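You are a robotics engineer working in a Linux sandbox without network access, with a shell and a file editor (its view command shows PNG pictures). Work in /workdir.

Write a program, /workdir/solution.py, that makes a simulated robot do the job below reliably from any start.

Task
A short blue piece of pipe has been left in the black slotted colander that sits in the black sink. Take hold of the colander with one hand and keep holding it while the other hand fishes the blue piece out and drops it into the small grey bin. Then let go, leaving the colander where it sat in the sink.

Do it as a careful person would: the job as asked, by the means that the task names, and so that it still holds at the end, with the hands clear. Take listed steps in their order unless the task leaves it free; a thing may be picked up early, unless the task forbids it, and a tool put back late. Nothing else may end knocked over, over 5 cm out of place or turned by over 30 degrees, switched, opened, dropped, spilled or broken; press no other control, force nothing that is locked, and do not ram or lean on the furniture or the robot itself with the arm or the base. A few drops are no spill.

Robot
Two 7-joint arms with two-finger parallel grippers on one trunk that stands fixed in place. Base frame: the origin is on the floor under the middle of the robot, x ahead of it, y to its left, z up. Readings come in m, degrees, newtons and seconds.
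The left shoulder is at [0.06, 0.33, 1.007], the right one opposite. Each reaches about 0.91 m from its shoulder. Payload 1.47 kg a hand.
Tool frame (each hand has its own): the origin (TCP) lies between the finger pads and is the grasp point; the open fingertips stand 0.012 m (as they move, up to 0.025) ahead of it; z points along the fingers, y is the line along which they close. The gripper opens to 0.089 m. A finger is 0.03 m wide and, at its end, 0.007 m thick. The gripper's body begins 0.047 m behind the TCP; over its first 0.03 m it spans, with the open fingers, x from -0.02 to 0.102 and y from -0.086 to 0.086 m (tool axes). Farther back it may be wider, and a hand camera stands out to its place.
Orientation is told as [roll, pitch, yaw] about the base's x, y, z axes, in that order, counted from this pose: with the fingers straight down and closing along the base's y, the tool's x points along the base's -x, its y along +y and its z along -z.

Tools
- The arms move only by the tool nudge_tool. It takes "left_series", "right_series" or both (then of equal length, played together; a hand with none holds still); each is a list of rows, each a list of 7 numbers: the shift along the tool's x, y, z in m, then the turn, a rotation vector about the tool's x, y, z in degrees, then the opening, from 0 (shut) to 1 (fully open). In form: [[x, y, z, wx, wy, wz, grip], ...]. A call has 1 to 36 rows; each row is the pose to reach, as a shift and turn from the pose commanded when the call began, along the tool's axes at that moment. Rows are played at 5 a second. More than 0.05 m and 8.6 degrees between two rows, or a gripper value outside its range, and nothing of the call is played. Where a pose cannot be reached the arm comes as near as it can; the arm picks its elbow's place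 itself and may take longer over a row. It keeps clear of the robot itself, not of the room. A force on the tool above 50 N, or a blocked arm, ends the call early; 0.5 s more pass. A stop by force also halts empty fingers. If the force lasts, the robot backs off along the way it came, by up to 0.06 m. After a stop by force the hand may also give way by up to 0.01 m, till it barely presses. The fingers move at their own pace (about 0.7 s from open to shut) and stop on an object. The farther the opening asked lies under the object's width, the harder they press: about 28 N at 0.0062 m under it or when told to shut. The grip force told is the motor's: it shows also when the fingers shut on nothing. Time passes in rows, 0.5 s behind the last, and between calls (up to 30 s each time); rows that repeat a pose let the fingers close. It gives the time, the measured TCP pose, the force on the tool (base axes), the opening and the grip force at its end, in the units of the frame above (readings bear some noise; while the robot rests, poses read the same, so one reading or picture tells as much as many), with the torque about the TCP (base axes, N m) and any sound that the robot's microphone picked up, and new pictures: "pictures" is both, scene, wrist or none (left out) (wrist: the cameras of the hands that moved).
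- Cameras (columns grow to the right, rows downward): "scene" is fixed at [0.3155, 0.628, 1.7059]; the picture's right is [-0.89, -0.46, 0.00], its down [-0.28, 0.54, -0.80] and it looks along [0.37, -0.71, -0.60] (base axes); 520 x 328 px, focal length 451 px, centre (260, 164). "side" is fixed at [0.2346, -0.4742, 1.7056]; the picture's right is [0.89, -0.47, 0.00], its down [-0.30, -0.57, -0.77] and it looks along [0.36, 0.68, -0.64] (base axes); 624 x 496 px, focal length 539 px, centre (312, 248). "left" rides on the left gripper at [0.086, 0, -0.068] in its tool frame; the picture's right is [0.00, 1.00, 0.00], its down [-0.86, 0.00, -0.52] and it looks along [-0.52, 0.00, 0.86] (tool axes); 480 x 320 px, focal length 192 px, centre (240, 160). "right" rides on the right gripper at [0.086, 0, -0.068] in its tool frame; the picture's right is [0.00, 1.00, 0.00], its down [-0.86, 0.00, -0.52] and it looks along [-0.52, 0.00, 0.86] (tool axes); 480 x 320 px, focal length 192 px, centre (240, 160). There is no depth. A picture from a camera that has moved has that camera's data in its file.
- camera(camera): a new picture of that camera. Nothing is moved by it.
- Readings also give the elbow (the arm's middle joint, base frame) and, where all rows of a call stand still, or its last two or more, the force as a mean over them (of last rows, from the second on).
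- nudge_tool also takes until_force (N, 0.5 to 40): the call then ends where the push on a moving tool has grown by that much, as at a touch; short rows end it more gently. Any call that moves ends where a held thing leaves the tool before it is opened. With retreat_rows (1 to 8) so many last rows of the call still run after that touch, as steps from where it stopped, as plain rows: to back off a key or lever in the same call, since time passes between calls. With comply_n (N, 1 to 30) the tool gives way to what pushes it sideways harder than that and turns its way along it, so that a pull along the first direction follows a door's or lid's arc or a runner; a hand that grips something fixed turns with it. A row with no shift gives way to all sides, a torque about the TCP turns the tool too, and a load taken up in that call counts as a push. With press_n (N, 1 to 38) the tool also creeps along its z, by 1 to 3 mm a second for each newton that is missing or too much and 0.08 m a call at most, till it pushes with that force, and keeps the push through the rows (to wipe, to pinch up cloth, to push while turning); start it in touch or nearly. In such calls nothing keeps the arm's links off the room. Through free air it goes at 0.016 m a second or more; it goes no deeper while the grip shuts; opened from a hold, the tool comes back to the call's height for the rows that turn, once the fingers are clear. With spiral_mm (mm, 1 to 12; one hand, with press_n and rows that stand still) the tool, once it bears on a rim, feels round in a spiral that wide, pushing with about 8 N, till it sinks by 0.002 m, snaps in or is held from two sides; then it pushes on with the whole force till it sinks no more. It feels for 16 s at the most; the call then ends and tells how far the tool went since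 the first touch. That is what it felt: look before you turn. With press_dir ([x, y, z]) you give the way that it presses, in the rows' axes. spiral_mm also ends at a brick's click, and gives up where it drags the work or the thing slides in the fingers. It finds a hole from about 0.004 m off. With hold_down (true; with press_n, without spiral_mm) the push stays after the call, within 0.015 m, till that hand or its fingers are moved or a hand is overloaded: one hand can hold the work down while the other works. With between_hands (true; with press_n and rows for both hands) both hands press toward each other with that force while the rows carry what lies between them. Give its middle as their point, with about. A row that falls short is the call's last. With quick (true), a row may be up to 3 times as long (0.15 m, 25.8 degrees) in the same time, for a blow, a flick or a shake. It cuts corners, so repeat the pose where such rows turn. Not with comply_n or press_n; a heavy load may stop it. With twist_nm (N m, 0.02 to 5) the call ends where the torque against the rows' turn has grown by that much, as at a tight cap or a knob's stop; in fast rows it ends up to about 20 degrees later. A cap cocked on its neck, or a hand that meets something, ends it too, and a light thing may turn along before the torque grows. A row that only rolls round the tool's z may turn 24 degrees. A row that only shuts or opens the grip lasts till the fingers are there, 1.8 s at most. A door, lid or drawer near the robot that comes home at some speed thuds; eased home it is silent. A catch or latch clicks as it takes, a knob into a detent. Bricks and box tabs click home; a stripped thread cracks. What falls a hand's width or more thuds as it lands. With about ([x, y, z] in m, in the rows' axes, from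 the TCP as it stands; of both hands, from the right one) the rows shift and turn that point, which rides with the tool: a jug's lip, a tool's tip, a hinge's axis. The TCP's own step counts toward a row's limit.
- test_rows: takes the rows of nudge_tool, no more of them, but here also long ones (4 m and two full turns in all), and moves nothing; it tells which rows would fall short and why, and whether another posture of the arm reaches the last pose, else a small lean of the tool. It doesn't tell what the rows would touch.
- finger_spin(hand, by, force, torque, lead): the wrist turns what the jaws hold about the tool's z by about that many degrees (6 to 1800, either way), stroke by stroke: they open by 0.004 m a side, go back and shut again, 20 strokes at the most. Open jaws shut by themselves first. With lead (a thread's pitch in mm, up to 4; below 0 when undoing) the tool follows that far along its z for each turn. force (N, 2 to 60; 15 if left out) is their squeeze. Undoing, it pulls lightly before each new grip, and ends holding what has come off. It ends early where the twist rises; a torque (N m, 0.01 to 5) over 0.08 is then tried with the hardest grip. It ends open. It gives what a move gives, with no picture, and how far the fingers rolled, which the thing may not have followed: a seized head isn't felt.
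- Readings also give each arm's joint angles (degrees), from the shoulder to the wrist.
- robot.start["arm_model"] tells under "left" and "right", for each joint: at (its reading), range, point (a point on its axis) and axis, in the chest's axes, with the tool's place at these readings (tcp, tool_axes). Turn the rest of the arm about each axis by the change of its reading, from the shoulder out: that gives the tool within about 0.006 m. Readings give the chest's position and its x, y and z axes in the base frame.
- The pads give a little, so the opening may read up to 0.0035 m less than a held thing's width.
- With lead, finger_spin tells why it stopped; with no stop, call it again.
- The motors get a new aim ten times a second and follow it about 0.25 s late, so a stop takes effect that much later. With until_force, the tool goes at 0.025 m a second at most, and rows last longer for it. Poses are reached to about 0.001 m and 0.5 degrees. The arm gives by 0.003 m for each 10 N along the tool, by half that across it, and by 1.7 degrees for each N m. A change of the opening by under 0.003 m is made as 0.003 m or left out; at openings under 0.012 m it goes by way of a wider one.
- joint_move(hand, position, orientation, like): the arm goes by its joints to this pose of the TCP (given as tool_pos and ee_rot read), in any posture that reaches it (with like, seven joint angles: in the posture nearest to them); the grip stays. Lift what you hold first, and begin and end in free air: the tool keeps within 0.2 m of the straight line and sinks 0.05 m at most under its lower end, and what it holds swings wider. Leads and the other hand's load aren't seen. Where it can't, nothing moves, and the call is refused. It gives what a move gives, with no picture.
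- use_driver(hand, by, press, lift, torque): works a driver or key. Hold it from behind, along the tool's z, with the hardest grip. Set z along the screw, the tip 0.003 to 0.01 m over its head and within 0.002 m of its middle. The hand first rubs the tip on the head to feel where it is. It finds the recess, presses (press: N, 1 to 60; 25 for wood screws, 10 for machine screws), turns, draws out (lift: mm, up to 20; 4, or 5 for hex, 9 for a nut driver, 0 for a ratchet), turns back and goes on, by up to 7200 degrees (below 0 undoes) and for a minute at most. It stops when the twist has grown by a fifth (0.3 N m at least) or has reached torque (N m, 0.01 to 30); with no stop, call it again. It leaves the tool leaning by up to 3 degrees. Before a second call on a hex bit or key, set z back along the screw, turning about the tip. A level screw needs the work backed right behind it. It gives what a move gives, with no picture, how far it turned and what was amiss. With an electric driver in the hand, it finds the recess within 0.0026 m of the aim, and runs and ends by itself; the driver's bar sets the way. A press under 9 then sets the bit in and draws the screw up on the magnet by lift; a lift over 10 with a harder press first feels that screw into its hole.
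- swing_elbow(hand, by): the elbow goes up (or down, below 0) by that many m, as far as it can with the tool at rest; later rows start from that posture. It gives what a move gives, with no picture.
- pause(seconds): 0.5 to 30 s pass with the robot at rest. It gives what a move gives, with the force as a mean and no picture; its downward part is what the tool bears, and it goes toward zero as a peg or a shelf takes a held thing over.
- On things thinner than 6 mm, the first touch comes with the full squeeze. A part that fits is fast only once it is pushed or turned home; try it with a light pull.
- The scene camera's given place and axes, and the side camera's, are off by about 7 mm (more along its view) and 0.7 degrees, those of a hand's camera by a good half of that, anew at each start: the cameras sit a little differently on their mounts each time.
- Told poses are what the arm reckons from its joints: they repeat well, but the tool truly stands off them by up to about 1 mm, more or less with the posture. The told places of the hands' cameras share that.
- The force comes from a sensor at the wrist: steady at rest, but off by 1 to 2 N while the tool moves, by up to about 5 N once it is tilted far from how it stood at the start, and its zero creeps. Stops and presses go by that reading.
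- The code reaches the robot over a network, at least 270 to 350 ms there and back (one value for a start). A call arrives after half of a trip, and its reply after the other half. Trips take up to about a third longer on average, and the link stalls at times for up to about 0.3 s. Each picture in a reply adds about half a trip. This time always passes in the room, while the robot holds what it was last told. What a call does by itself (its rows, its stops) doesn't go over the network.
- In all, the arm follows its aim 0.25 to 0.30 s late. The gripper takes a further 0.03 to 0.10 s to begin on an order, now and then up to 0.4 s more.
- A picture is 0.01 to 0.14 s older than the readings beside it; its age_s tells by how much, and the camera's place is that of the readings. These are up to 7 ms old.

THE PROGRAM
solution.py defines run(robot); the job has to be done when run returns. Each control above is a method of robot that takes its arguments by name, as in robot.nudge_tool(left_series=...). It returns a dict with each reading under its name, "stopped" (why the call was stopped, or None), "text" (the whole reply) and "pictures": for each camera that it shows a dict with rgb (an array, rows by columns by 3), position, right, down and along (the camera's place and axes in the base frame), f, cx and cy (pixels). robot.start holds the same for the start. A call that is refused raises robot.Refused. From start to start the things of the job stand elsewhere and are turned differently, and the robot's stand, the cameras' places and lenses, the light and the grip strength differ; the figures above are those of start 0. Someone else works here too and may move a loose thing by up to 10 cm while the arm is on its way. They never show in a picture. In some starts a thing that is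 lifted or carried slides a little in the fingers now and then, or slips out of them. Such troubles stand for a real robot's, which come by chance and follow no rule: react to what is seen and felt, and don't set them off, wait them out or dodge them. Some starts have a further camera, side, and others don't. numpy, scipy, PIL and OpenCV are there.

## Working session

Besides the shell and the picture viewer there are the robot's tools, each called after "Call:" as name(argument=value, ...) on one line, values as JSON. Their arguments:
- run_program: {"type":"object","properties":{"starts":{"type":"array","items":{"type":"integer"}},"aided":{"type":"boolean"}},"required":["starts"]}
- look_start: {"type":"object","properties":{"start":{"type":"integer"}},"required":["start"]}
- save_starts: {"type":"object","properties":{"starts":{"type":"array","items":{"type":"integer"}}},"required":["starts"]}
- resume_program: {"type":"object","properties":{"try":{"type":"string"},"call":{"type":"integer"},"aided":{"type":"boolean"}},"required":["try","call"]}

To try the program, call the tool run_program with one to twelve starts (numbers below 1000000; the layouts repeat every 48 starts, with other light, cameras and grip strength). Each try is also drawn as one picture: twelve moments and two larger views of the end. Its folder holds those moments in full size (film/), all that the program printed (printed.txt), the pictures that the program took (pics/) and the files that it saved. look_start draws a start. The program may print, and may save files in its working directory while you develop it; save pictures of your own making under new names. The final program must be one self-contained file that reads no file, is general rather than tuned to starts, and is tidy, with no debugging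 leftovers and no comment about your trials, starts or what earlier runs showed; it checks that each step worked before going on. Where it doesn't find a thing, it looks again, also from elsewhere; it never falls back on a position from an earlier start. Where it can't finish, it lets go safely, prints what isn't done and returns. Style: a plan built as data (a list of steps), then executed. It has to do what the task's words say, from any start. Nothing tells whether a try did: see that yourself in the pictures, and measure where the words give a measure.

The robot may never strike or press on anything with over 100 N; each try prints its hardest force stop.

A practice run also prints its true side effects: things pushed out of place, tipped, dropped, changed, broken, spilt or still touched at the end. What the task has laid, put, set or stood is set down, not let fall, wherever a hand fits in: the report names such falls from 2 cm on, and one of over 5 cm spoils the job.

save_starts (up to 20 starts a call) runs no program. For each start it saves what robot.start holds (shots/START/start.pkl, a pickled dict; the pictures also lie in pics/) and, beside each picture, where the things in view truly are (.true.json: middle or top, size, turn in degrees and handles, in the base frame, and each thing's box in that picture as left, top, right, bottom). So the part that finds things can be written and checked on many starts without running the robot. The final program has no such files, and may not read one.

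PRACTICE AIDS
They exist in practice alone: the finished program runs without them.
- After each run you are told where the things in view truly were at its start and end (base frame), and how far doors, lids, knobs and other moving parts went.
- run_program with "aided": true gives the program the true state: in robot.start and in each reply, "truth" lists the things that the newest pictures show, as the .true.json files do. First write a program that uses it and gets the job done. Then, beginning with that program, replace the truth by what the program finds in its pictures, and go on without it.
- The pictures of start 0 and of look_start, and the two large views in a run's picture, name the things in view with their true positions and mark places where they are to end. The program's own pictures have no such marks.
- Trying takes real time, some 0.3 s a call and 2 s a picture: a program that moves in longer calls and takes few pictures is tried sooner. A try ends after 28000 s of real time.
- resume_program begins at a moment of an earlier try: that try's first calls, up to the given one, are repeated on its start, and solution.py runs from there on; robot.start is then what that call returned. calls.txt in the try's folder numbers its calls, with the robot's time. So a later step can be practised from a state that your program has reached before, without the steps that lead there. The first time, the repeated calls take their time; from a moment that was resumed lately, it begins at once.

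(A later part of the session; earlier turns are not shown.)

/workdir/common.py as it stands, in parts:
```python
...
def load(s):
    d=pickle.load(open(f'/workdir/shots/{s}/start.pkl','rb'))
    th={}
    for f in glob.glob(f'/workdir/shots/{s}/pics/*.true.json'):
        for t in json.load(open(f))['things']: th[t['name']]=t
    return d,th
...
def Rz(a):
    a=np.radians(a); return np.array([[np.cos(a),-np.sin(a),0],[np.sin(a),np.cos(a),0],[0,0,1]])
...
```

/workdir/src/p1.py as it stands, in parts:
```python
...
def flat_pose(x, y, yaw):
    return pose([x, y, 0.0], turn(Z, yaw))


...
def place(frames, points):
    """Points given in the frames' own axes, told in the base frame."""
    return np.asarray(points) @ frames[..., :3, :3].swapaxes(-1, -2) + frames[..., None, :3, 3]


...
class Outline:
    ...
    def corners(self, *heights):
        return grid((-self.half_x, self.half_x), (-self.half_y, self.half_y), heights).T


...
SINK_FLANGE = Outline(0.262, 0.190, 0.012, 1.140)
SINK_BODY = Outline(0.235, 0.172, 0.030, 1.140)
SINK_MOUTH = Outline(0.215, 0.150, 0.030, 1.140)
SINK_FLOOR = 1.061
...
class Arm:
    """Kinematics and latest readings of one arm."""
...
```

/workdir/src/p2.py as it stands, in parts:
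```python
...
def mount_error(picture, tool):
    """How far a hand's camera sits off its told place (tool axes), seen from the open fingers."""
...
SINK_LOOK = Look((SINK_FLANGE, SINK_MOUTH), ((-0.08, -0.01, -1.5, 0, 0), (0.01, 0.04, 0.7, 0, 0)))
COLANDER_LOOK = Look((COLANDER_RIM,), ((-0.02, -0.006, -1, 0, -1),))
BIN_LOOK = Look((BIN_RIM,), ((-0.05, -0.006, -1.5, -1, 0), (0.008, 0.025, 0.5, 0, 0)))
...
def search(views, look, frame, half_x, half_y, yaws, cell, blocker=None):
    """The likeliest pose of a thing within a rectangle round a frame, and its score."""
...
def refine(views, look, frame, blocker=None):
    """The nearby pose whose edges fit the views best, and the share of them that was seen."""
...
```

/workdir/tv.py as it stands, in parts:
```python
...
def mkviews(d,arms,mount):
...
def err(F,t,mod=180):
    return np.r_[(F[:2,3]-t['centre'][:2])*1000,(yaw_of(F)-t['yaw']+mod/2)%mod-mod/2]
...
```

```bash
cd /workdir && cat src/p2.py && cat tv.py && cat common.py && cat mont.py
```

```text
# -------------------------------------------------------------------------------- vision

BALL_SPOKES = grid(*[(-1, 1)] * 3).T * 0.75
FIXED_CAMERA_WEIGHT = 0.6

# Edges of an open finger that the hand's own camera sees, in the tool frame.
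FINGER_EDGES = np.array([
    [(-0.0147, 0.0444, 0.008), (-0.0147, 0.0444, -0.024)],
    [(0.0146, 0.0444, 0.007), (0.0146, 0.0444, -0.024)],
    [(-0.012, 0.0444, 0.010), (0.012, 0.0444, 0.010)],
    [(-0.012, 0.0444, -0.0266), (0.012, 0.0444, -0.0266)],
    [(0.016, 0.0512, 0.009), (0.016, 0.0514, -0.007)],
    [(0.016, 0.0521, -0.008), (0.016, 0.0521, -0.028)],
    [(0.016, 0.0464, 0.007), (0.016, 0.0464, -0.027)],
    [(0.016, 0.046, 0.0094), (0.016, 0.051, 0.0094)]])
FINGER_SCREW, SCREW_RADIUS = np.array([0.013, 0.0555, -0.0339]), 0.0045


class View:
    """One picture with its camera, and maps of its edges and colours."""

    def __init__(self, picture, weight=1.0):
        self.position = np.array(picture["position"], float)
        self.axes = np.array([picture["right"], picture["down"], picture["along"]], float)
        self.focal, self.middle = picture["f"], np.array([picture["cx"], picture["cy"]]) - 0.5
        self.weight = weight
        colours = cv2.GaussianBlur(np.log(picture["rgb"].astype(np.float32) + 12), (0, 0), 0.8)
        self.light = colours.mean(2)
        self.warmth = colours[..., 0] - colours[..., 2]
        self.blue = colours[..., 2] - colours[..., :2].mean(2)
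        self.wood_warmth = np.percentile(self.warmth, 85)
        self.seen = np.ones(self.light.shape, np.float32)
        slope = cv2.Sobel(colours, -1, 1, 0) + 1j * cv2.Sobel(colours, -1, 0, 1)
        squared = (slope ** 2).sum(2)
        tensor = np.dstack([squared.real, squared.imag, (np.abs(slope) ** 2).sum(2)])
        tensor = cv2.GaussianBlur(tensor.astype(np.float32), (0, 0), 0.8)
        grain = 6 * np.median(tensor[..., 2])
        self.edges = tensor[..., :2] / (tensor[..., 2:] + grain)

    def project(self, points):
        """Pixels of the points; those behind the camera fall outside the picture."""
        seen = (points - self.position) @ self.axes.T
        pixels = self.middle + self.focal * seen[..., :2] / np.maximum(seen[..., 2:], 0.01)
        return np.where(seen[..., 2:] > 0.01, pixels, -1e4)

    def ray(self, pixel):
        way = np.r_[(np.asarray(pixel) - self.middle) / self.focal, 1.0] @ self.axes
        return way / np.linalg.norm(way)

    def silhouette(self, points):
        """A mask of the convex body that the points span."""
        mask = np.zeros(self.light.shape, np.uint8)
        pixels = self.project(points)
        pixels = pixels[np.abs(pixels).max(1) < 5e3]
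        if len(pixels) > 2:
            hull = cv2.convexHull(np.round(pixels * 16).astype(np.int32))
            cv2.fillConvexPoly(mask, hull, 1, cv2.LINE_8, 4)
        return mask > 0

    def hide(self, centres, radii):
        """Leaves out the part of the picture that these balls, taken as one body, cover."""
        points = centres[:, None] + radii[:, None, None] * BALL_SPOKES
        self.seen[self.silhouette(points.reshape(-1, 3))] = 0

    def sample(self, image, points):
        """Values of a map at points that come as rows and columns; 0 out of the picture."""
        pixels = self.project(points).astype(np.float32)
        return cv2.remap(image, pixels[..., 0], pixels[..., 1], cv2.INTER_LINEAR)

    def edge_fit(self, points, tangents):
        """Up to 1 where an edge runs along the tangent, down to -1 where one runs across."""
        step = (self.project(points + 0.001 * tangents) - self.project(points)) @ (1, 1j)
        edges = self.sample(self.edges, points) @ (1, 1j)
        return -(edges * np.conj(step) ** 2).real / (np.abs(step) ** 2 + 1e-9)

    def wood(self):
        return np.clip((self.warmth / self.wood_warmth - 0.35) / 0.3, 0, 1).astype(np.float32)


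def mount_error(picture, tool):
    """How far a hand's camera sits off its told place (tool axes), seen from the open fingers."""
    shares = np.linspace(0, 1, 12)[:, None, None]
    spans = FINGER_EDGES[:, 1] - FINGER_EDGES[:, 0]
    spokes = turn(X, np.arange(0, 360, 10)) @ Y
    points = np.vstack([*(FINGER_EDGES[:, 0] + shares * spans), FINGER_SCREW + SCREW_RADIUS * spokes])
    tangents = np.vstack([np.tile(spans / np.linalg.norm(spans, axis=1)[:, None], (12, 1)),
                          np.cross(X, spokes)])
    points, tangents = (np.vstack([a, a * (1, -1, 1)]) for a in (points, tangents))
    view, best = View(picture), np.zeros(3)
    for span, count in ((0.012, 21), (0.0012, 7)):
        errors = best + grid(*[np.linspace(-span, span, count)] * 3).T
        fit = view.edge_fit(place(tool, points - errors[:, None]), tangents @ tool[:3, :3].T)
        best = errors[fit.mean(1).argmax()]
    return best


@dataclass(frozen=True)
class Look:
    """How an open, rectangular thing appears: edges at its top, and rings (from and to a level
    distance from the first edge) with what wood, darkness and brightness count for there."""
    edges: tuple
    rings: tuple


SINK_LOOK = Look((SINK_FLANGE, SINK_MOUTH), ((-0.08, -0.01, -1.5, 0, 0), (0.01, 0.04, 0.7, 0, 0)))
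COLANDER_LOOK = Look((COLANDER_RIM,), ((-0.02, -0.006, -1, 0, -1),))
BIN_LOOK = Look((BIN_RIM,), ((-0.05, -0.006, -1.5, -1, 0), (0.008, 0.025, 0.5, 0, 0)))


def top_view(views, points, blocker):
    """Edges, wood, darkness and brightness that the views show on a level grid, and how well
    each cell is seen."""
    maps, cover = np.zeros(points.shape[:2] + (5,), np.float32), 0
    for view in views:
        seen = view.seen if blocker is None else view.seen * ~view.silhouette(blocker)
        seen = view.weight * view.sample(seen, points)
        wood = view.wood()
        light = view.light - np.percentile(view.light, 85)
        dark, bright = np.clip((-0.9 - light) / 0.4, 0, 1), np.clip((light + 0.6) / 0.4, 0, 1)
        tones = view.sample(np.dstack([wood, dark, bright]).astype(np.float32), points)
        edges = view.sample(view.edges, points) @ (1, 1j)
        normal = np.exp(0.5j * np.angle(edges))
        pixels = view.project(points) @ (1, 1j)
        level = sum(unit * (np.gradient(pixels, axis=axis) * np.conj(normal)).real
                    for unit, axis in ((1, 1), (1j, 0)))
        edges = -np.abs(edges) * np.exp(2j * np.angle(level))
        maps += seen[..., None] * np.dstack([edges.real, edges.imag, tones])
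        cover = cover + seen
    return maps / (cover[..., None] + 0.5)


def search(views, look, frame, half_x, half_y, yaws, cell, blocker=None):
    """The likeliest pose of a thing within a rectangle round a frame, and its score."""
    top = look.edges[0]
    pad = int((np.hypot(top.half_x, top.half_y) + 0.04) / cell)

    def level_grid(columns, rows):
        x, y = np.meshgrid(np.arange(-columns, columns + 1), np.arange(-rows, rows + 1))
        return np.dstack([x * cell, y * cell, np.full(x.shape, top.z)])

    area = level_grid(int(half_x / cell) + pad, int(half_y / cell) + pad)
    maps, patch = top_view(views, place(frame, area), blocker), level_grid(pad, pad)
    best = (-np.inf, None)
    for yaw in yaws:
        own = patch @ turn(Z, yaw)
        template = np.zeros(patch.shape[:2] + (5,), np.float32)
        line = sum(np.exp(-(edge.outside(own) / cell) ** 2) for edge in look.edges)
        lengthwise = np.abs(own[..., 1]) - top.half_y > np.abs(own[..., 0]) - top.half_x
        line = np.where(lengthwise, line, -line) / line.sum() * np.exp(2j * np.radians(yaw))
        template[..., 0], template[..., 1] = line.real, line.imag
        for start, end, *worth in look.rings:
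            ring = (start < top.outside(own)) & (top.outside(own) < end)
            template[ring, 2:] = np.array(worth) / ring.sum()
        scores = sum(cv2.matchTemplate(maps[..., i], template[..., i], cv2.TM_CCORR) for i in range(5))
        row, column = np.unravel_index(scores.argmax(), scores.shape)
        if scores[row, column] > best[0]:
            best = (scores[row, column], frame @ flat_pose(*area[row + pad, column + pad, :2], yaw))
    return best[1], best[0]


def refine(views, look, frame, blocker=None):
    """The nearby pose whose edges fit the views best, and the share of them that was seen."""
    points, tangents = (np.vstack(a) for a in zip(*(edge.samples(0.004) for edge in look.edges)))
    seen = [view.weight * view.sample(view.seen if blocker is None else view.seen * ~view.silhouette(blocker),
                                      place(frame, points)[None])[0] for view in views]

    def moved(step):
        return frame @ flat_pose(step[0] * 0.002, step[1] * 0.002, step[2])

    def misfit(step):
        trial = moved(step)
        return -sum((view.edge_fit(place(trial, points)[None], tangents @ trial[:3, :3].T) * share).sum()
                    for view, share in zip(views, seen)) / (np.sum(seen) + 1)

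    start = min(grid(*[(-2, -1, 0, 1, 2)] * 3).T, key=misfit)
    result = minimize(misfit, start, method="Nelder-Mead",
                      options={"initial_simplex": start + 0.5 * np.eye(4, 3), "xatol": 0.05})
    return moved(result.x), -result.fun, np.mean(np.max(seen, 0) > 0.3)


import sys,time
exec(open('src/p1.py').read()+open('src/p2.py').read())
from common import load
from PIL import Image
np.set_printoptions(precision=3,suppress=True,linewidth=170)
def mkviews(d,arms,mount):
    V={}
    for c,p in d['pictures'].items():
        v=View(p,1.0 if c in arms else FIXED_CAMERA_WEIGHT)
        if c in arms: v.position+=arms[c].tool[:3,:3]@mount[c]
        for a in arms.values():
            for b in(finger_balls(a.width,-1),finger_balls(a.width,1),PALM_BALLS[:10]): v.hide(place(a.tool,b[:,:3]),b[:,3]+.002)
            cs,rs=a.balls(a.joints,PALM_BALLS[10:12])
            for i in range(len(cs)-1): v.hide(cs[i:i+2],rs[i:i+2])
        V[c]=v
    return V
def err(F,t,mod=180):
    return np.r_[(F[:2,3]-t['centre'][:2])*1000,(yaw_of(F)-t['yaw']+mod/2)%mod-mod/2]
if __name__=='__main__':
    T=np.load('T.npy'); E=[]; A=0;B=0;C=0
    for s in range(48):
        d,th=load(s); arms={h:Arm(h,d) for h in('left','right')}
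        mount={h:mount_error(d['pictures'][h],arms[h].tool) for h in arms}
        E+=[mount['left']-T[2*s],mount['right']-T[2*s+1]]
        V=mkviews(d,arms,mount); hv=[V['left'],V['right']]
        c=th['sink colander']; Fc=flat_pose(*c['centre'][:2],c['yaw']); Fs=Fc@flat_pose(.06,-.02,0); b=th['parts bin']; Fb=flat_pose(*b['centre'][:2],b['yaw'])
        def G(hx,hy,z,res):
            x,y=np.meshgrid(np.arange(-hx,hx,res),np.arange(-hy,hy,res)); return np.dstack([x,y,x*0+z])
        def tv(F,g):
            out=0
            for v in hv: out=out+np.hypot(*v.sample(v.edges,place(F,g)).transpose(2,0,1))*v.sample(v.seen,place(F,g))
            return out
        A=A+tv(Fs,G(.3,.25,1.14,.001)); B=B+tv(Fc,G(.15,.125,1.183,.0005)); C=C+tv(Fb,G(.1,.1,.95,.0004))
    E=np.array(E)*1000; print(E.mean(0),E.std(0),np.abs(E).max(0))
    Image.fromarray(np.hstack([(a/a.max()*255).astype(np.uint8)[:500] for a in(A,B,C)])).save('view/a.png')
    def peaks(p,c0,res):
        from scipy.signal import find_peaks
        i,_=find_peaks(p,prominence=p.max()*.08); return (i*res-c0).round(4)
    print('sink u',peaks(A[300:390].mean(0),.3,.001),'v',peaks(A[:,150:450].mean(1),.25,.001))
    print('col u',peaks(B[250:400].mean(0),.15,.0005),'v',peaks(B[:,100:500].mean(1),.125,.0005))
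    print('bin u',peaks(C[150:350].mean(0),.1,.0004),'v',peaks(C[:,150:350].mean(1),.1,.0004))
import pickle,json,glob,os,numpy as np
def load(s):
    d=pickle.load(open(f'/workdir/shots/{s}/start.pkl','rb'))
    th={}
    for f in glob.glob(f'/workdir/shots/{s}/pics/*.true.json'):
        for t in json.load(open(f))['things']: th[t['name']]=t
    return d,th
def proj(p,P):
    d=np.asarray(P,float)-p['position']
    z=d@p['along']
    return np.stack([p['cx']+p['f']*(d@p['right'])/z,p['cy']+p['f']*(d@p['down'])/z],-1)
def ray(p,u,v):
    r=np.array(p['along'])+(u-p['cx'])/p['f']*np.array(p['right'])+(v-p['cy'])/p['f']*np.array(p['down'])
    return r/np.linalg.norm(r)
def onz(p,u,v,z):
    r=ray(p,u,v); return p['position']+r*(z-p['position'][2])/r[2]
def Rz(a):
    a=np.radians(a); return np.array([[np.cos(a),-np.sin(a),0],[np.sin(a),np.cos(a),0],[0,0,1]])
def roomcam(s,cam):
    d,th=load(s); p=dict(d['pictures'][cam]); c=th['sink colander']; R=Rz(c['yaw']); C=np.array(c['centre'][:2]+[0])
    p['position']=(p['position']-C)@R
    for k in('right','down','along'): p[k]=p[k]@R
    return p
def rectify(p,O,ex,ey,xr,yr,res):
    import cv2
    xs=np.arange(xr[0],xr[1],res); ys=np.arange(yr[0],yr[1],res)
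    X,Y=np.meshgrid(xs,ys)
    P=np.array(O)+X[...,None]*np.array(ex)+Y[...,None]*np.array(ey)
    uv=proj(p,P).astype(np.float32)
    uv[((P-p['position'])@p['along'])<0.01]=-10
    return cv2.remap(p['rgb'],uv[...,0],uv[...,1],cv2.INTER_LINEAR)
import pickle,sys,numpy as np,cv2
from PIL import Image
def mont(ims,cols,w,h):
    rows=(len(ims)+cols-1)//cols
    M=np.zeros((rows*h,cols*w,3),np.uint8)
    for i,(t,im) in enumerate(ims):
        s=min(w/im.shape[1],h/im.shape[0])
        r=cv2.resize(im,(int(im.shape[1]*s),int(im.shape[0]*s)),interpolation=cv2.INTER_AREA if s<1 else cv2.INTER_CUBIC)
        cv2.putText(r,str(t),(5,18),cv2.FONT_HERSHEY_SIMPLEX,0.6,(0,255,0),2)
        M[(i//cols)*h:(i//cols)*h+r.shape[0],(i%cols)*w:(i%cols)*w+r.shape[1]]=r
    return M
if __name__=='__main__':
    cam=sys.argv[1]; ss=list(map(int,sys.argv[3:]))
    ims=[]
    for s in ss:
        d=pickle.load(open(f'shots/{s}/start.pkl','rb'))
        if cam in d['pictures']: ims.append((s,d['pictures'][cam]['rgb']))
    Image.fromarray(mont(ims,4,500,340)).save(sys.argv[2])
```

View /workdir/start0/pics/000_scene.png

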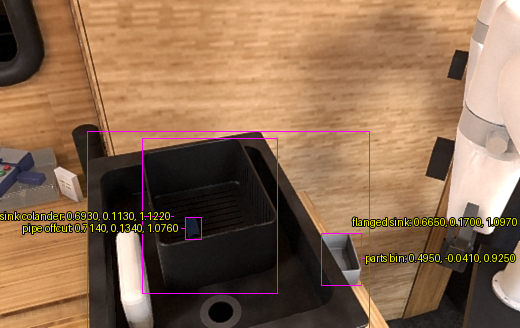

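View /workdir/runs/005_start29/film.png

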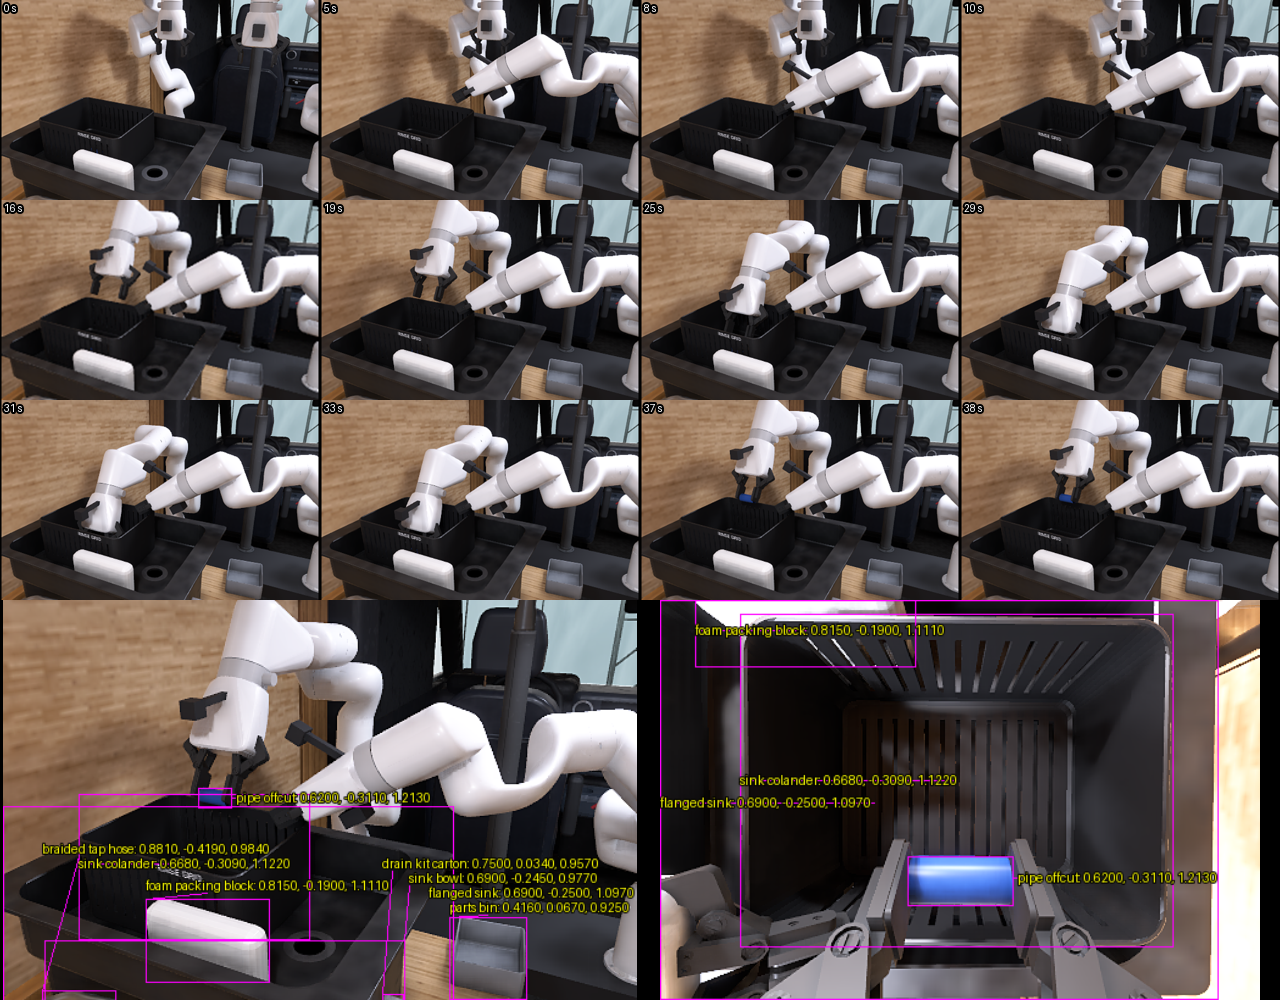

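```bash
cd /workdir && cat solution.py | head -150; ls runs/005_start29 runs/005_start29/pics; cat shots/0/pics/*left*.true.json | head -c 3000
```

```text
import numpy as np, itertools
from scipy.spatial.transform import Rotation as Rot
np.set_printoptions(precision=3,suppress=True,linewidth=160)
def rot(ax,deg):
    return Rot.from_rotvec(np.multiply.outer(np.radians(deg),ax)).as_matrix()
X,Y,Z=np.eye(3)
PTS=np.array([[0,0,0],[0,0,0],[0,0,.293],[.0525,0,.293],[-.025,0,.6355],[-.025,0,.6355],[-.101,0,.7325]])
AX=np.array([Z,Y,Z,Y,Z,Y,Z])
LIM=np.radians([[-175.0, 175.0], [-116.0, 118.0], [-175.0, 175.0], [-3.0, 181.0], [-175.0, 175.0], [-95.0, 178.0], [-175.0, 175.0]])
def grip_balls(w):
    a=np.arcsin((w/2-.009)/.055); tip=-.030+.055*np.cos(a); e=a+np.radians(30)
    B=[]
    for s in(1,-1):
        for t in(1,-1):
            B+=[(t*.0115,s*(w/2+.0035),tip-.0035,.0035),(t*.0105,s*(w/2+.0045),tip-.018,.0045),(t*.008,s*(w/2+.008),tip-.036,.008)]
        B+=[(0,s*(w/2+.018),tip-.054,.014),(0,s*(.035+.046*np.sin(e)),-.091+.046*np.cos(e),.009)]
        B+=[(0,s*.032,-.07,.023),(0,s*.022,-.1,.031),(0,s*.008,-.13,.037),(0,s*.047,-.165,.012),(-.053,s*.01,-.088,.006),(-.053,s*.01,-.116,.006)]
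    B+=[(0,0,-.07,.023),(0,0,-.165,.039),(0,0,-.2,.04),(0,0,-.247,.044),(-.042,0,-.102,.018),(.089,0,-.078,.019),(.06,0,-.1,.008)]
    return np.array(B),tip
def rr(p,hx,hy,r):
    q=np.abs(p[...,:2])-[hx-r,hy-r]
    return np.linalg.norm(np.maximum(q,0),axis=-1)+np.minimum(q.max(-1),0)-r
def ext(d,z,lo,hi):
    dz=np.maximum(z-hi,lo-z)
    return np.hypot(np.maximum(d,0),np.maximum(dz,0))+np.minimum(np.maximum(d,dz),0)
def col_sdf(P): return ext(np.abs(rr(P,.1285,.0985,.02))-.0015,P[...,2],1.0,1.183)
def sink_sdf(P):
    Q=P-[.06,-.02,0]; z=P[...,2]
    fl=ext(np.maximum(rr(Q,.262,.19,.01),-rr(Q,.215,.15,.03)),z,1.13,1.14)
    bd=ext(np.maximum(rr(Q,.23,.165,.03),-rr(Q,.215,.15,.03)),z,.8,1.14)
    return np.minimum(np.minimum(fl,bd),P[...,0]+.36)
def reach(p,R,S):
    J=p-R[...,2]*.2468-S
    al=(J*R[...,2]).sum(-1); pe=np.sqrt((J*J).sum(-1)-al**2)
    return .649-np.hypot(al,pe-.076)
STANDS=[(.62,-.21,90),(.62,-.26,90),(.62,-.31,90),(.67,-.21,90),(.67,-.26,90),(.67,-.31,90),(.693,.113,135),(.693,.255,135),(.764,.113,135)]
def sh(st,h): return (np.array([.06-st[0],(.33 if h=='L' else -.33)-st[1],1.007]))@rot(Z,st[2])
D=np.diag([-1.,1,-1])

import sys
ARM=np.array([(0,0,0,0,.058),(1,0,0.08,0,.05),(1,0,0.08,0.1,.05),(1,0,0,0.1,.048),(1,0,0,0.16,.046),(1,0,0,0.21,.046),
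(2,0.03,0,0.26,.048),(2,0.0525,0.03,0.293,.048),(2,0.0525,-0.02,0.293,.048),
(3,0.0525,-0.07,0.293,.045),(3,0.015,-0.07,0.335,.043),(3,-0.025,-0.06,0.38,.046),(3,-0.025,0,0.39,.045),(3,-0.025,0,0.44,.044),
(4,-0.025,-0.005,0.49,.043),(4,-0.025,-0.035,0.54,.04),(4,-0.025,-0.058,0.585,.038),(4,-0.025,-0.06,0.6355,.04),
(5,-0.025,0.025,0.6355,.043),(5,-0.025,-0.01,0.6355,.043),(5,-0.065,0,0.64,.043)])
T0=np.diag([-1.,-1,1])
def Rr(i,q): return rot(AX[i],np.degrees(q))
def fk(q):
    R=np.tile(np.eye(3),(len(q),1,1)); t=np.zeros((len(q),3)); Rs=[];ts=[]
    for i in range(7):
        Ri=Rr(i,q[:,i]); t=t+(R@(PTS[i]-Ri@PTS[i])[...,None])[...,0]; R=R@Ri; Rs.append(R); ts.append(t)
    return np.stack(Rs,1),np.stack(ts,1)
def ik(p,R,n=70):
    "right-arm convention, shoulder origin. returns idx,q"
    q7=np.linspace(-3.0,3.0,n); idx=np.repeat(np.arange(len(p)),n); q7=np.tile(q7,len(p))
    R6=R[idx]@T0@Rr(6,-q7); W=p[idx]+R6@[.076,0,-.2468]; L=np.linalg.norm(W,axis=1)
    a,b=np.hypot(.0525,.293),np.hypot(.0775,.3425)
    c=(L*L-a*a-b*b)/(2*a*b); ok=np.abs(c)<1
    idx,q7,R6,W,L,c=[x[ok] for x in(idx,q7,R6,W,L,c)]
    q4=np.arctan2(.0525,.293)+np.arctan2(.0775,.3425)+np.arccos(c)
    W3=PTS[3]+Rr(3,q4)@(PTS[4]-PTS[3]); g=np.arctan2(W3[:,0],W3[:,2]); be=q4-g
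    w=W/L[:,None]; a6=R6[:,:,1]; k=(w*a6).sum(1); e=a6-k[:,None]*w; le=np.linalg.norm(e,axis=1); e/=le[:,None]
    cs=-k/np.tan(be)/le; out=[];oi=[]
    for sg in(1,-1):
        ok=np.abs(cs)<1; sn=sg*np.sqrt(np.clip(1-cs*cs,0,1))
        m=cs[:,None]*e+sn[:,None]*np.cross(w,e)
        R3=np.stack([m,np.cross(w,m),w],2)@Rr(1,-g)
        M=(R3@Rr(3,q4)).transpose(0,2,1)@R6
        q5=np.arctan2(-M[:,0,1],M[:,1,1]); q6=np.arctan2(-M[:,2,0],M[:,2,2])
        for s2 in(1,-1):
            q2=s2*np.arccos(R3[:,2,2].clip(-1,1)); q1=np.arctan2(s2*R3[:,1,2],s2*R3[:,0,2]); q3=np.arctan2(s2*R3[:,2,1],-s2*R3[:,2,0])
            q=np.stack([q1,q2,q3,q4,q5,q6,q7],1); g2=ok&((q>LIM[:,0]+.08)&(q<LIM[:,1]-.08)).all(1)
            out.append(q[g2]); oi.append(idx[g2])
    return np.concatenate(oi),np.concatenate(out)
def solve(st,h,p,R,w,n=70):
    Rc=rot(Z,st[2]); M=np.diag([1,-1. if h=='L' else 1,1]); A=M@Rc; S=sh(st,h)
    idx,q=ik((p-S)@A.T,A@R@M,n)
    Rs,ts=fk(q); li=ARM[:,0].astype(int)
    P=((Rs[:,li]@ARM[:,1:4,None])[...,0]+ts[:,li])@A+S
    B,_=grip_balls(w); G=p[idx][:,None]+B[:,:3]@R[idx].transpose(0,2,1)
    own=(np.linalg.norm(P[:,:18,None]-G[:,None],axis=-1)-ARM[:18,4:5]-B[:,3])[:,:,[-2,-3]].min((1,2))
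    env=(np.minimum(sink_sdf(P),col_sdf(P))-ARM[:,4]).min(1)
    ok=(own>.02)&(env>.03)&(np.abs(q[:,0])<2.2)&(q[:,1]>-.6)
    return idx[ok],q[ok],np.concatenate([P,G],1)[ok].astype(np.float32),np.r_[ARM[:,4],B[:,3]].astype(np.float32)
def picks(st,h,cl=.008,rm=.008):
    out=[]
    for kind,w,yaws in(('end',.064,(90,-90)),('across',.04,(0,180))):
      B,tip=grip_balls(w)
      for yaw in yaws:
        G=np.array(list(itertools.product(range(-45,46,5),range(-15,16,5) if kind=='across' else(-5,0,5),(-.012,0,.012) if kind=='across' else (-.004,0))))
        R=rot(Z,yaw)@rot(Y,G[:,0])@rot(X,G[:,1])@D
        p=np.array([0,-.03,0])+G[:,2:3]*rot(Z,yaw)[:,0]-R[:,:,2]*(tip-.006)
        P=p[:,None]+B[:,:3]@R.transpose(0,2,1); p[:,2]+=1.068-(P[...,2]-B[:,3]).min(1); P=p[:,None]+B[:,:3]@R.transpose(0,2,1)
        c=np.min([(col_sdf(P-R[:,None,:,2]*k)-B[:,3]).min(1) for k in np.arange(0,.16,.01)],0)
        r=np.minimum(reach(p,R,sh(st,h)),reach(p-R[:,:,2]*.14,R,sh(st,h)))
        for i in np.where((c>cl)&(r>rm))[0]: out.append((f'{kind} {yaw} {G[i]} c={c[i]:.3f} r={r[i]:.3f}',p[i],R[i],w))
    return out
def holds(st,h,rm=.008):
    out=[]; B,tip=grip_balls(.026)
    for name,n,dist,half in(('near',Y,.0985,.095),('+u',X,.1285,.065),('-u',-X,.1285,.065)):
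      for flip in(0,180):
        G=np.array(list(itertools.product(range(-70,71,5),np.arange(-half,half+.001,.01))))
        Rw=np.stack([np.cross(n,Z),n,Z],1); R=Rw@rot(Y,G[:,0])@rot(Z,flip)@D
        p=n*dist+G[:,1:2]*Rw[:,0]+Z*(1.183-.010)-R[:,:,2]*tip
        P=p[:,None]+B[:,:3]@R.transpose(0,2,1)
        c=(np.minimum(col_sdf(P),sink_sdf(P))-B[:,3]).min(1)
        r=np.minimum(reach(p,R,sh(st,h)),reach(p+Z*.035,R,sh(st,h)))
        for i in np.where((c>.008)&(r>rm))[0]: out.append((f'{name} {flip} {G[i]} c={c[i]:.3f} r={r[i]:.3f}',p[i],R[i]))
    return out

import pickle
def ee(R): return Rot.from_matrix(R@D).as_euler('xyz',degrees=True).tolist()
def ori(e): return Rot.from_euler('xyz',e,degrees=True).as_matrix()@D
def run(robot):
    LOG=[robot.start]; S={'r':robot.start}
    c=[t for t in robot.start['truth'] if t['name']=='sink colander'][0]
    st=(c['centre'][0],c['centre'][1],c['yaw']); Rc=rot(Z,st[2]); C=np.array([st[0],st[1],0])
    N={'L':'left','R':'right'}
    def show(tag,h,r):
        h=N[h]; print(tag,h,'t',r['time'],r[h+'_tool_pos'],r[h+'_ee_rot'],r[h+'_joint angles'],'w',r[h+'_gripper_width'],'gf',r[h+'_grasp_force'],'F',r[h+'_ft_force'],'T',r[h+'_wrist_torque'],r['stopped'])
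        S['r']=r; LOG.append(r)
    def jm(h,p,R,near):
        i,q,_,_=solve(st,h,p[None],R[None],0.04,280); q=np.degrees(q); q=q[np.abs(q-near).sum(1).argmin()]
        print('want',q.round(1))
        try: r=robot.joint_move(hand=N[h],position=(Rc@p+C).tolist(),orientation=ee(Rc@R),like=q.tolist()); show('jm',h,r)
        except robot.Refused as e: print('refused',e)
    def rows(h,p,R,g,step=.02):
        p0,Ra=np.array(S['r'][N[h]+'_tool_pos']),ori(S['r'][N[h]+'_ee_rot'])
        d=Ra.T@(Rc@p+C-p0); w=Rot.from_matrix(Ra.T@Rc@R).as_rotvec(degrees=True)
        n=int(max(1,np.ceil(np.linalg.norm(d)/step),np.ceil(np.linalg.norm(w)/7)))
        return [list(map(float,np.r_[d*k/n,w*k/n,g/.089])) for k in range(1,n+1)]
    def go(h,p,R,g,**k):
        rr=rows(h,p,R,g); print('  test:',robot.test_rows(**{N[h]+'_series':rr})['text'])
        show('nudge',h,robot.nudge_tool(**{N[h]+'_series':rr},pictures='both',**k))
    def hold(n,dist,flip,tilt,s):
        B,tip=grip_balls(.026); Rw=np.stack([np.cross(n,Z),n,Z],1); R=Rw@rot(Y,tilt)@rot(Z,flip)@D
        return n*dist+s*Rw[:,0]+Z*(1.183-.010)-R[:,:,2]*tip if R.ndim==3 else n*dist+s*Rw[:,0]+Z*(1.183-.010)-R[:,2]*tip,R
    def pick(w,yaw,tilt,roll,s):
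        B,tip=grip_balls(w); R=rot(Z,yaw)@rot(Y,tilt)@rot(X,roll)@D
        p=np.array([0,-.03,0])+s*rot(Z,yaw)[:,0]-R[:,2]*(tip-.006); P=p+B[:,:3]@R.T; p[2]+=1.068-(P[:,2]-B[:,3]).min()
        return p,R
    if st[2]>100: f,h='L','R'; ph,Rh=hold(-X,.1285,0,65,.025); qh=[0,40,30,55,0,25,-20]; w=.04; pp,Rp=pick(w,0,25,-15,0); qp=[0,30,20,55,0,70,-20]
    else: f,h='R','L'; ph,Rh=hold(Y,.0985,0,57,.07); qh=[6,45,60,58,0,52,-40]; w=.064; pp,Rp=pick(w,90,30,0,-.004); qp=[0,0,0,90,0,60,0]
    jm(h,ph+Z*.04,Rh,qh)
    go(h,ph+Z*.04,Rh,.026)
    go(h,ph,Rh,.026,until_force=8)
    go(h,ph,Rh,0)
    show('pause',h,robot.pause(seconds=1))
    jm(f,pp-Rp[:,2]*.16,Rp,qp)
    go(f,pp-Rp[:,2]*.16,Rp,w)
runs/005_start29:
calls.txt
film
film.png
log.pkl
pics
printed.txt
solution.py

runs/005_start29/pics:
000_left.json
000_left.png
000_right.json
000_right.png
000_scene.json
000_scene.png
000_side.json
000_side.png
003_left.json
003_left.png
003_scene.json
003_scene.png
005_left.json
005_left.png
005_scene.json
005_scene.png
007_left.json
007_left.png
007_scene.json
007_scene.png
012_right.json
012_right.png
012_scene.json
012_scene.png
014_right.json
014_right.png
014_scene.json
014_scene.png
016_right.json
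016_right.png
016_scene.json
016_scene.png
018_right.json
018_right.png
018_scene.json
018_scene.png
020_right.json
020_right.png
020_scene.json
020_scene.png
022_right.json
022_right.png
022_scene.json
022_scene.png
{"time_s": 0.0, "things": [{"name": "sink colander", "centre": [0.693, 0.113, 1.122], "size": [0.26, 0.2, 0.122], "yaw": 135.0, "tilt": 0, "foot_top_z": [1.061, 1.183], "box": [153, 224, 293, 314]}, {"name": "pipe offcut", "centre": [0.714, 0.134, 1.076], "size": [0.046, 0.021, 0.021], "yaw": 135.0, "tilt": 0, "foot_top_z": [1.065, 1.086]}, {"name": "parts bin", "centre": [0.495, -0.041, 0.925], "size": [0.11, 0.13, 0.05], "yaw": -58.0, "tilt": 0, "foot_top_z": [0.9, 0.95], "box": [135, 142, 200, 200]}, {"name": "flanged sink", "centre": [0.665, 0.17, 1.097], "size": [0.524, 0.38, 0.085], "yaw": 135.0, "tilt": 0, "foot_top_z": [1.055, 1.14], "box": [136, 172, 391, 313]}]}
```

```bash
cd /workdir && sed -i 's/SINK_MOUTH = Outline(0.215, 0.150, 0.030, 1.140)/SINK_MOUTH = Outline(0.215, 0.165, 0.030, 1.140)/; s/SINK_BODY = Outline(0.235, 0.172, 0.030, 1.140)/SINK_BODY = Outline(0.225, 0.175, 0.030, 1.140)/' src/p1.py && cat > tv2.py <<'EOF'
from tv import *
import pickle,os
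MC=pickle.load(open('mounts.pkl','rb')) if os.path.exists('mounts.pkl') else {}
for s in (map(int,sys.argv[1:]) if len(sys.argv)>1 else range(48)):
    d,th=load(s); arms={h:Arm(h,d) for h in('left','right')}
    if s not in MC: MC[s]={h:mount_error(d['pictures'][h],arms[h].tool) for h in arms}
    mount=MC[s]; t0=time.time()
    V=mkviews(d,arms,mount); vs=list(V.values())
    Fs,ss=search(vs,SINK_LOOK,flat_pose(.65,0,0),.3,.5,np.arange(0,180,4),.01); t1=time.time()
    Fs,fs,cs=refine(vs,SINK_LOOK,Fs); 
    Fc,sc=search(vs,COLANDER_LOOK,Fs,.1,.08,np.arange(-30,31,3),.004)
    Fc,fc,cc=refine(vs,COLANDER_LOOK,Fc); t2=time.time()
    blk=place(Fs,SINK_FLANGE.corners(1.13,1.14))
    Fb,sb=search(vs,BIN_LOOK,Fs@flat_pose(.1,.25,0),.35,.1,np.arange(0,180,6),.004,blk)
    Fb,fb,cb=refine(vs,BIN_LOOK,Fb,blk); t3=time.time()
    print(s,len(vs),'sink',err(Fs,th['flanged sink']).round(1),'%.2f %.2f %.2f'%(ss,fs,cs),'col',err(Fc,th['sink colander']).round(1),'%.2f %.2f %.2f'%(sc,fc,cc),'bin',err(Fb,th['parts bin']).round(1),'%.2f %.2f %.2f'%(sb,fb,cb),'t %.1f %.1f %.1f'%(t1-t0,t2-t1,t3-t2))
pickle.dump(MC,open('mounts.pkl','wb'))
EOF
python tv2.py
```

```text
0 4 sink [3.5 2.9 0.3] 0.45 0.51 0.94 col [3.6 0.9 1.2] 0.42 0.75 1.00 bin [ 3.7  0.5 -0.6] 0.66 0.59 1.00 t 0.2 0.2 0.1Traceback (most recent call last):
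  File "/workdir/tv2.py", line 16, in <module>
    print(s,len(vs),'sink',err(Fs,th['flanged sink']).round(1),'%.2f %.2f %.2f'%(ss,fs,cs),'col',err(Fc,th['sink colander']).round(1),'%.2f %.2f %.2f'%(sc,fc,cc),'bin',err(Fb,th['parts bin']).round(1),'%.2f %.2f %.2f'%(sb,fb,cb),'t %.1f %.1f %.1f'%(t1-t0,t2-t1,t3-t2))
                                  ~~^^^^^^^^^^^^^^^^
KeyError: 'flanged sink'
```

```bash
cd /workdir && cat >> common.py <<'EOF'
def truth(s):
    d,th=load(s); c=th['sink colander']
    ce=np.array(c['centre'])+Rz(c['yaw'])@[.06,-.02,0]
    th.setdefault('flanged sink',dict(centre=list(ce),yaw=c['yaw']))
    return d,th
EOF
sed -i 's/from common import load/from common import truth as load/' tv.py && python tv2.py
```

```text
0 4 sink [3.5 2.9 0.3] 0.45 0.51 0.94 col [3.6 0.9 1.2] 0.42 0.75 1.00 bin [ 3.7  0.5 -0.6] 0.66 0.59 1.00 t 0.2 0.2 0.1
1 4 sink [ 6.6 -3.1 -0. ] 0.46 0.47 1.00 col [ 2.  -5.2 -0.9] 0.31 0.59 1.00 bin [ 3.4 -3.2 -0.4] 0.45 0.69 1.00 t 0.2 0.2 0.1
2 4 sink [ 0.7  4.1 -0.1] 0.33 0.45 1.00 col [0.2 2.6 0.3] 0.28 0.63 1.00 bin [ 4.8 -2.2 -0.4] 0.57 0.62 1.00 t 0.2 0.2 0.1
3 3 sink [-1.3  2.2 -0.1] 0.39 0.54 1.00 col [-1.7  2.5  0.2] 0.26 0.64 1.00 bin [ 0.8 -1.6 -0.6] 0.55 0.55 1.00 t 0.1 0.2 0.1
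4 4 sink [ 0.3 -1.4  0.2] 0.49 0.60 1.00 col [-0.6 -0.8  0.1] 0.50 0.74 1.00 bin [-0.1 -1.  -0.1] 0.63 0.66 1.00 t 0.2 0.2 0.1
5 3 sink [-4.4 -0.2 -0.1] 0.37 0.50 1.00 col [-6.1  0.8  0.3] 0.42 0.77 1.00 bin [-0.6 -3.6  0.2] 0.64 0.56 1.00 t 0.1 0.2 0.1
6 3 sink [ 5.4 -1.9  0.3] 0.41 0.58 1.00 col [ 7.5 -1.5  0.6] 0.44 0.81 1.00 bin [ 6.1 -2.7  0.4] 0.37 0.60 1.00 t 0.1 0.2 0.1
7 4 sink [-1.5  0.2  0.2] 0.44 0.56 1.00 col [-1.   0.9  0.8] 0.45 0.77 1.00 bin [ 2.2 -1.4  0.2] 0.46 0.67 1.00 t 0.2 0.2 0.1
8 3 sink [-1.6 -2.1  0.3] 0.49 0.62 1.00 col [-3.  -4.9  0.1] 0.60 0.89 1.00 bin [-0.4 -4.1 -1.2] 0.59 0.62 1.00 t 0.1 0.2 0.1
9 4 sink [-1.5 -0.7 -0.5] 0.51 0.51 1.00 col [-1.3 -3.7 -0. ] 0.46 0.70 1.00 bin [-1.7 -0.1 -0.3] 0.53 0.47 1.00 t 0.2 0.2 0.1
10 3 sink [ 0.6 -1.1  0.1] 0.50 0.62 1.00 col [-1.8 -2.   0.1] 0.54 0.78 1.00 bin [ 1.6 -2.9  0.1] 0.53 0.55 1.00 t 0.2 0.2 0.1
11 4 sink [-5.3  0.1 -0.6] 0.40 0.43 1.00 col [-61.6  -2.2  -1.3] 0.18 0.36 1.00 bin [-1.4  1.   0.1] 0.54 0.60 1.00 t 0.2 0.2 0.1
12 3 sink [-4.7 -0.1 -0.2] 0.43 0.57 1.00 col [-6.  -0.3  0.5] 0.31 0.71 1.00 bin [-2.1 -0.6 -0.3] 0.60 0.69 1.00 t 0.2 0.2 0.1
13 4 sink [-1.1 -3.2  0.3] 0.38 0.45 1.00 col [-1.4 -4.3  0.6] 0.31 0.59 1.00 bin [-0.8 -2.9  0.8] 0.52 0.60 1.00 t 0.2 0.2 0.1
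14 4 sink [1.7 1.2 0. ] 0.33 0.51 1.00 col [2.4 0.7 0.4] 0.41 0.73 1.00 bin [ 0.8 -0.5  0.1] 0.54 0.47 1.00 t 0.2 0.2 0.1
15 3 sink [ 3.7  4.4 -0.1] 0.46 0.50 1.00 col [3.8 3.  0.5] 0.44 0.74 1.00 bin [-3.3  0.7 -0.5] 0.56 0.54 1.00 t 0.1 0.2 0.1
16 4 sink [-5.5 -1.5 -0.2] 0.45 0.59 1.00 col [-2.6 -0.7 -0.7] 0.44 0.79 1.00 bin [-2.1 -0.8  0.3] 0.66 0.55 1.00 t 0.2 0.2 0.1
17 3 sink [ 2.  -1.9 -0.2] 0.47 0.48 1.00 col [-4.7 -1.5  0.3] 0.51 0.74 1.00 bin [ 1.7 -2.8 -0.1] 0.54 0.58 1.00 t 0.1 0.2 0.1
18 3 sink [-14.4  -1.3   0. ] 0.43 0.46 1.00 col [-10.2  -1.5   1.1] 0.44 0.74 1.00 bin [-0.5 -3.  -0.1] 0.49 0.65 1.00 t 0.1 0.2 0.1
19 4 sink [-2.5  1.3  0.2] 0.47 0.66 1.00 col [-3.4 -0.4  0.3] 0.55 0.81 1.00 bin [0.2 1.7 0.5] 0.68 0.66 1.00 t 0.2 0.2 0.1
20 4 sink [ 0.  -3.3 -0. ] 0.47 0.53 0.98 col [-2.4 -3.1 -0.7] 0.44 0.65 1.00 bin [-0.4 -2.1 -0.6] 0.53 0.58 1.00 t 0.2 0.2 0.1
21 4 sink [0.9 0.4 0.7] 0.40 0.40 1.00 col [ 2.6 -3.7  0.7] 0.39 0.67 1.00 bin [-4.6  0.5 -0.4] 0.62 0.56 1.00 t 0.2 0.2 0.1
22 3 sink [-0.3  0.9  0.1] 0.37 0.55 1.00 col [1.1 3.9 0.3] 0.38 0.69 1.00 bin [ 0.4  0.8 -0.8] 0.62 0.78 1.00 t 0.1 0.2 0.1
23 4 sink [-2.6  0.1 -0.4] 0.43 0.47 1.00 col [-2.1 -0.5  1.3] 0.40 0.63 1.00 bin [ 2.3 -0.1  0.2] 0.66 0.61 1.00 t 0.2 0.2 0.1
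24 4 sink [-4.5 -0.2 -0.2] 0.34 0.47 1.00 col [-2.9 -1.3  0.2] 0.38 0.62 1.00 bin [-4.  -0.4  0.9] 0.53 0.74 1.00 t 0.2 0.2 0.1
25 4 sink [ 4.4 -2.1  0.4] 0.44 0.65 1.00 col [ 4.6 -1.   1.1] 0.52 0.82 1.00 bin [ 2.8 -0.2  0.6] 0.51 0.63 1.00 t 0.2 0.2 0.1
26 4 sink [ 5.2 -0.3  0.1] 0.41 0.51 1.00 col [ 5.6 -1.8 -0.1] 0.28 0.64 1.00 bin [ 3.  -1.3 -0.5] 0.53 0.57 1.00 t 0.2 0.2 0.1
27 4 sink [ 1.4 -1.4  0.7] 0.43 0.49 1.00 col [ 1.4  2.8 -0.9] 0.48 0.72 1.00 bin [ 0.8 -1.2  0.5] 0.59 0.66 1.00 t 0.2 0.2 0.1
28 4 sink [ 0.8 -2.4 -0.1] 0.48 0.53 1.00 col [-1.7 -3.9  0.3] 0.48 0.77 1.00 bin [-0.6 -2.7  0.8] 0.55 0.60 1.00 t 0.2 0.2 0.1
29 4 sink [-5.3  0.1 -0.1] 0.37 0.43 0.98 col [-5.5  0.3 -0.7] 0.50 0.80 1.00 bin [-1.  -1.   0.7] 0.55 0.57 1.00 t 0.2 0.2 0.1
30 4 sink [-2.8  1.3 -0.2] 0.48 0.57 1.00 col [1.7 0.5 0.3] 0.45 0.73 1.00 bin [ 0.7 -0.6 -1.1] 0.58 0.58 1.00 t 0.2 0.2 0.1
31 4 sink [-1.2  0.4  0.1] 0.36 0.47 1.00 col [-6.5 -0.1 -2.1] 0.27 0.47 1.00 bin [ 2.8 -2.3  0.3] 0.53 0.55 1.00 t 0.2 0.2 0.1
32 3 sink [-2.9  0.8  0. ] 0.35 0.47 1.00 col [ 5.8 -8.1  0.3] 0.18 0.41 1.00 bin [-0.8 -0.7 -0.6] 0.58 0.58 1.00 t 0.1 0.2 0.1
33 4 sink [-1.7 -1.7  0. ] 0.55 0.58 1.00 col [-3.8 -0.6  0.8] 0.48 0.79 1.00 bin [ 2.2 -0.6 -0.4] 0.66 0.59 1.00 t 0.2 0.2 0.1
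34 4 sink [ 0.6 -0.4 -0.2] 0.47 0.59 1.00 col [ 3.6 -3.7 -0.3] 0.42 0.80 1.00 bin [ 0.2 -0.8  0.2] 0.70 0.58 1.00 t 0.2 0.2 0.1
35 4 sink [ 3.4  0.6 -0.2] 0.34 0.44 1.00 col [ 3.1 -2.3 -0.1] 0.43 0.72 1.00 bin [ 0.8 -1.6 -1.2] 0.59 0.63 1.00 t 0.2 0.2 0.1
36 4 sink [-1.5 -5.4  0.3] 0.47 0.52 1.00 col [-6.5 -3.   0.9] 0.51 0.71 1.00 bin [ 1.  -2.7  0.3] 0.60 0.58 1.00 t 0.2 0.2 0.1
37 4 sink [2.  3.3 0.2] 0.52 0.67 1.00 col [1.6 2.3 0.1] 0.53 0.86 1.00 bin [2.4 0.6 0.6] 0.59 0.62 1.00 t 0.2 0.2 0.1
38 4 sink [-4.6 -3.9  0.5] 0.49 0.61 1.00 col [-3.9 -2.1  1.6] 0.40 0.72 1.00 bin [-4.8 -4.5  0.6] 0.64 0.65 1.00 t 0.2 0.2 0.1
39 4 sink [-0.3  0.4 -0. ] 0.47 0.44 1.00 col [ 9.9  3.3 -0.5] 0.29 0.58 1.00 bin [ 1.7  1.1 -0.1] 0.50 0.50 1.00 t 0.2 0.2 0.1
40 3 sink [ 2.7 -0.6  0.3] 0.33 0.48 0.86 col [-0.   2.3  0.3] 0.16 0.61 1.00 bin [1.6 0.1 0.1] 0.63 0.52 1.00 t 0.1 0.2 0.1
41 4 sink [-0.2 -2.8 -0.3] 0.58 0.66 0.92 col [-4.  -2.2  0.2] 0.56 0.84 1.00 bin [ 0.3 -1.2 -0.6] 0.72 0.60 1.00 t 0.2 0.2 0.1
42 4 sink [-2.8  1.  -0.2] 0.49 0.43 1.00 col [ 2.8 -0.2 -0.1] 0.36 0.66 1.00 bin [-1.1 -2.8 -0.3] 0.60 0.66 1.00 t 0.2 0.2 0.1
43 4 sink [-2.8 -3.2 -0.5] 0.49 0.54 1.00 col [-4.7 -4.5  0.3] 0.40 0.76 1.00 bin [-0.5  0.7 -0.4] 0.42 0.62 1.00 t 0.2 0.2 0.1
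44 4 sink [ 0.  -5.9 -0.5] 0.52 0.53 1.00 col [ 1.  -7.8 -0.3] 0.18 0.59 1.00 bin [ 0.8 -3.4 -0.2] 0.58 0.54 1.00 t 0.2 0.2 0.1
45 4 sink [-0.7 -1.6  0.5] 0.39 0.59 0.94 col [-1.6 -1.1 -0.4] 0.46 0.78 1.00 bin [ 0.3 -0.5  0.3] 0.56 0.61 1.00 t 0.2 0.2 0.1
46 4 sink [-3.8 -2.4  0.1] 0.44 0.50 1.00 col [ 2.  -2.7 -0. ] 0.26 0.54 1.00 bin [-4.7 -6.4  0.2] 0.49 0.54 1.00 t 0.2 0.2 0.1
47 4 sink [-3.4 -0.2 -0.1] 0.43 0.50 1.00 col [-1.5 -0.  -0.2] 0.49 0.78 1.00 bin [-3.   0.6 -0.6] 0.55 0.60 1.00 t 0.2 0.2 0.1
```

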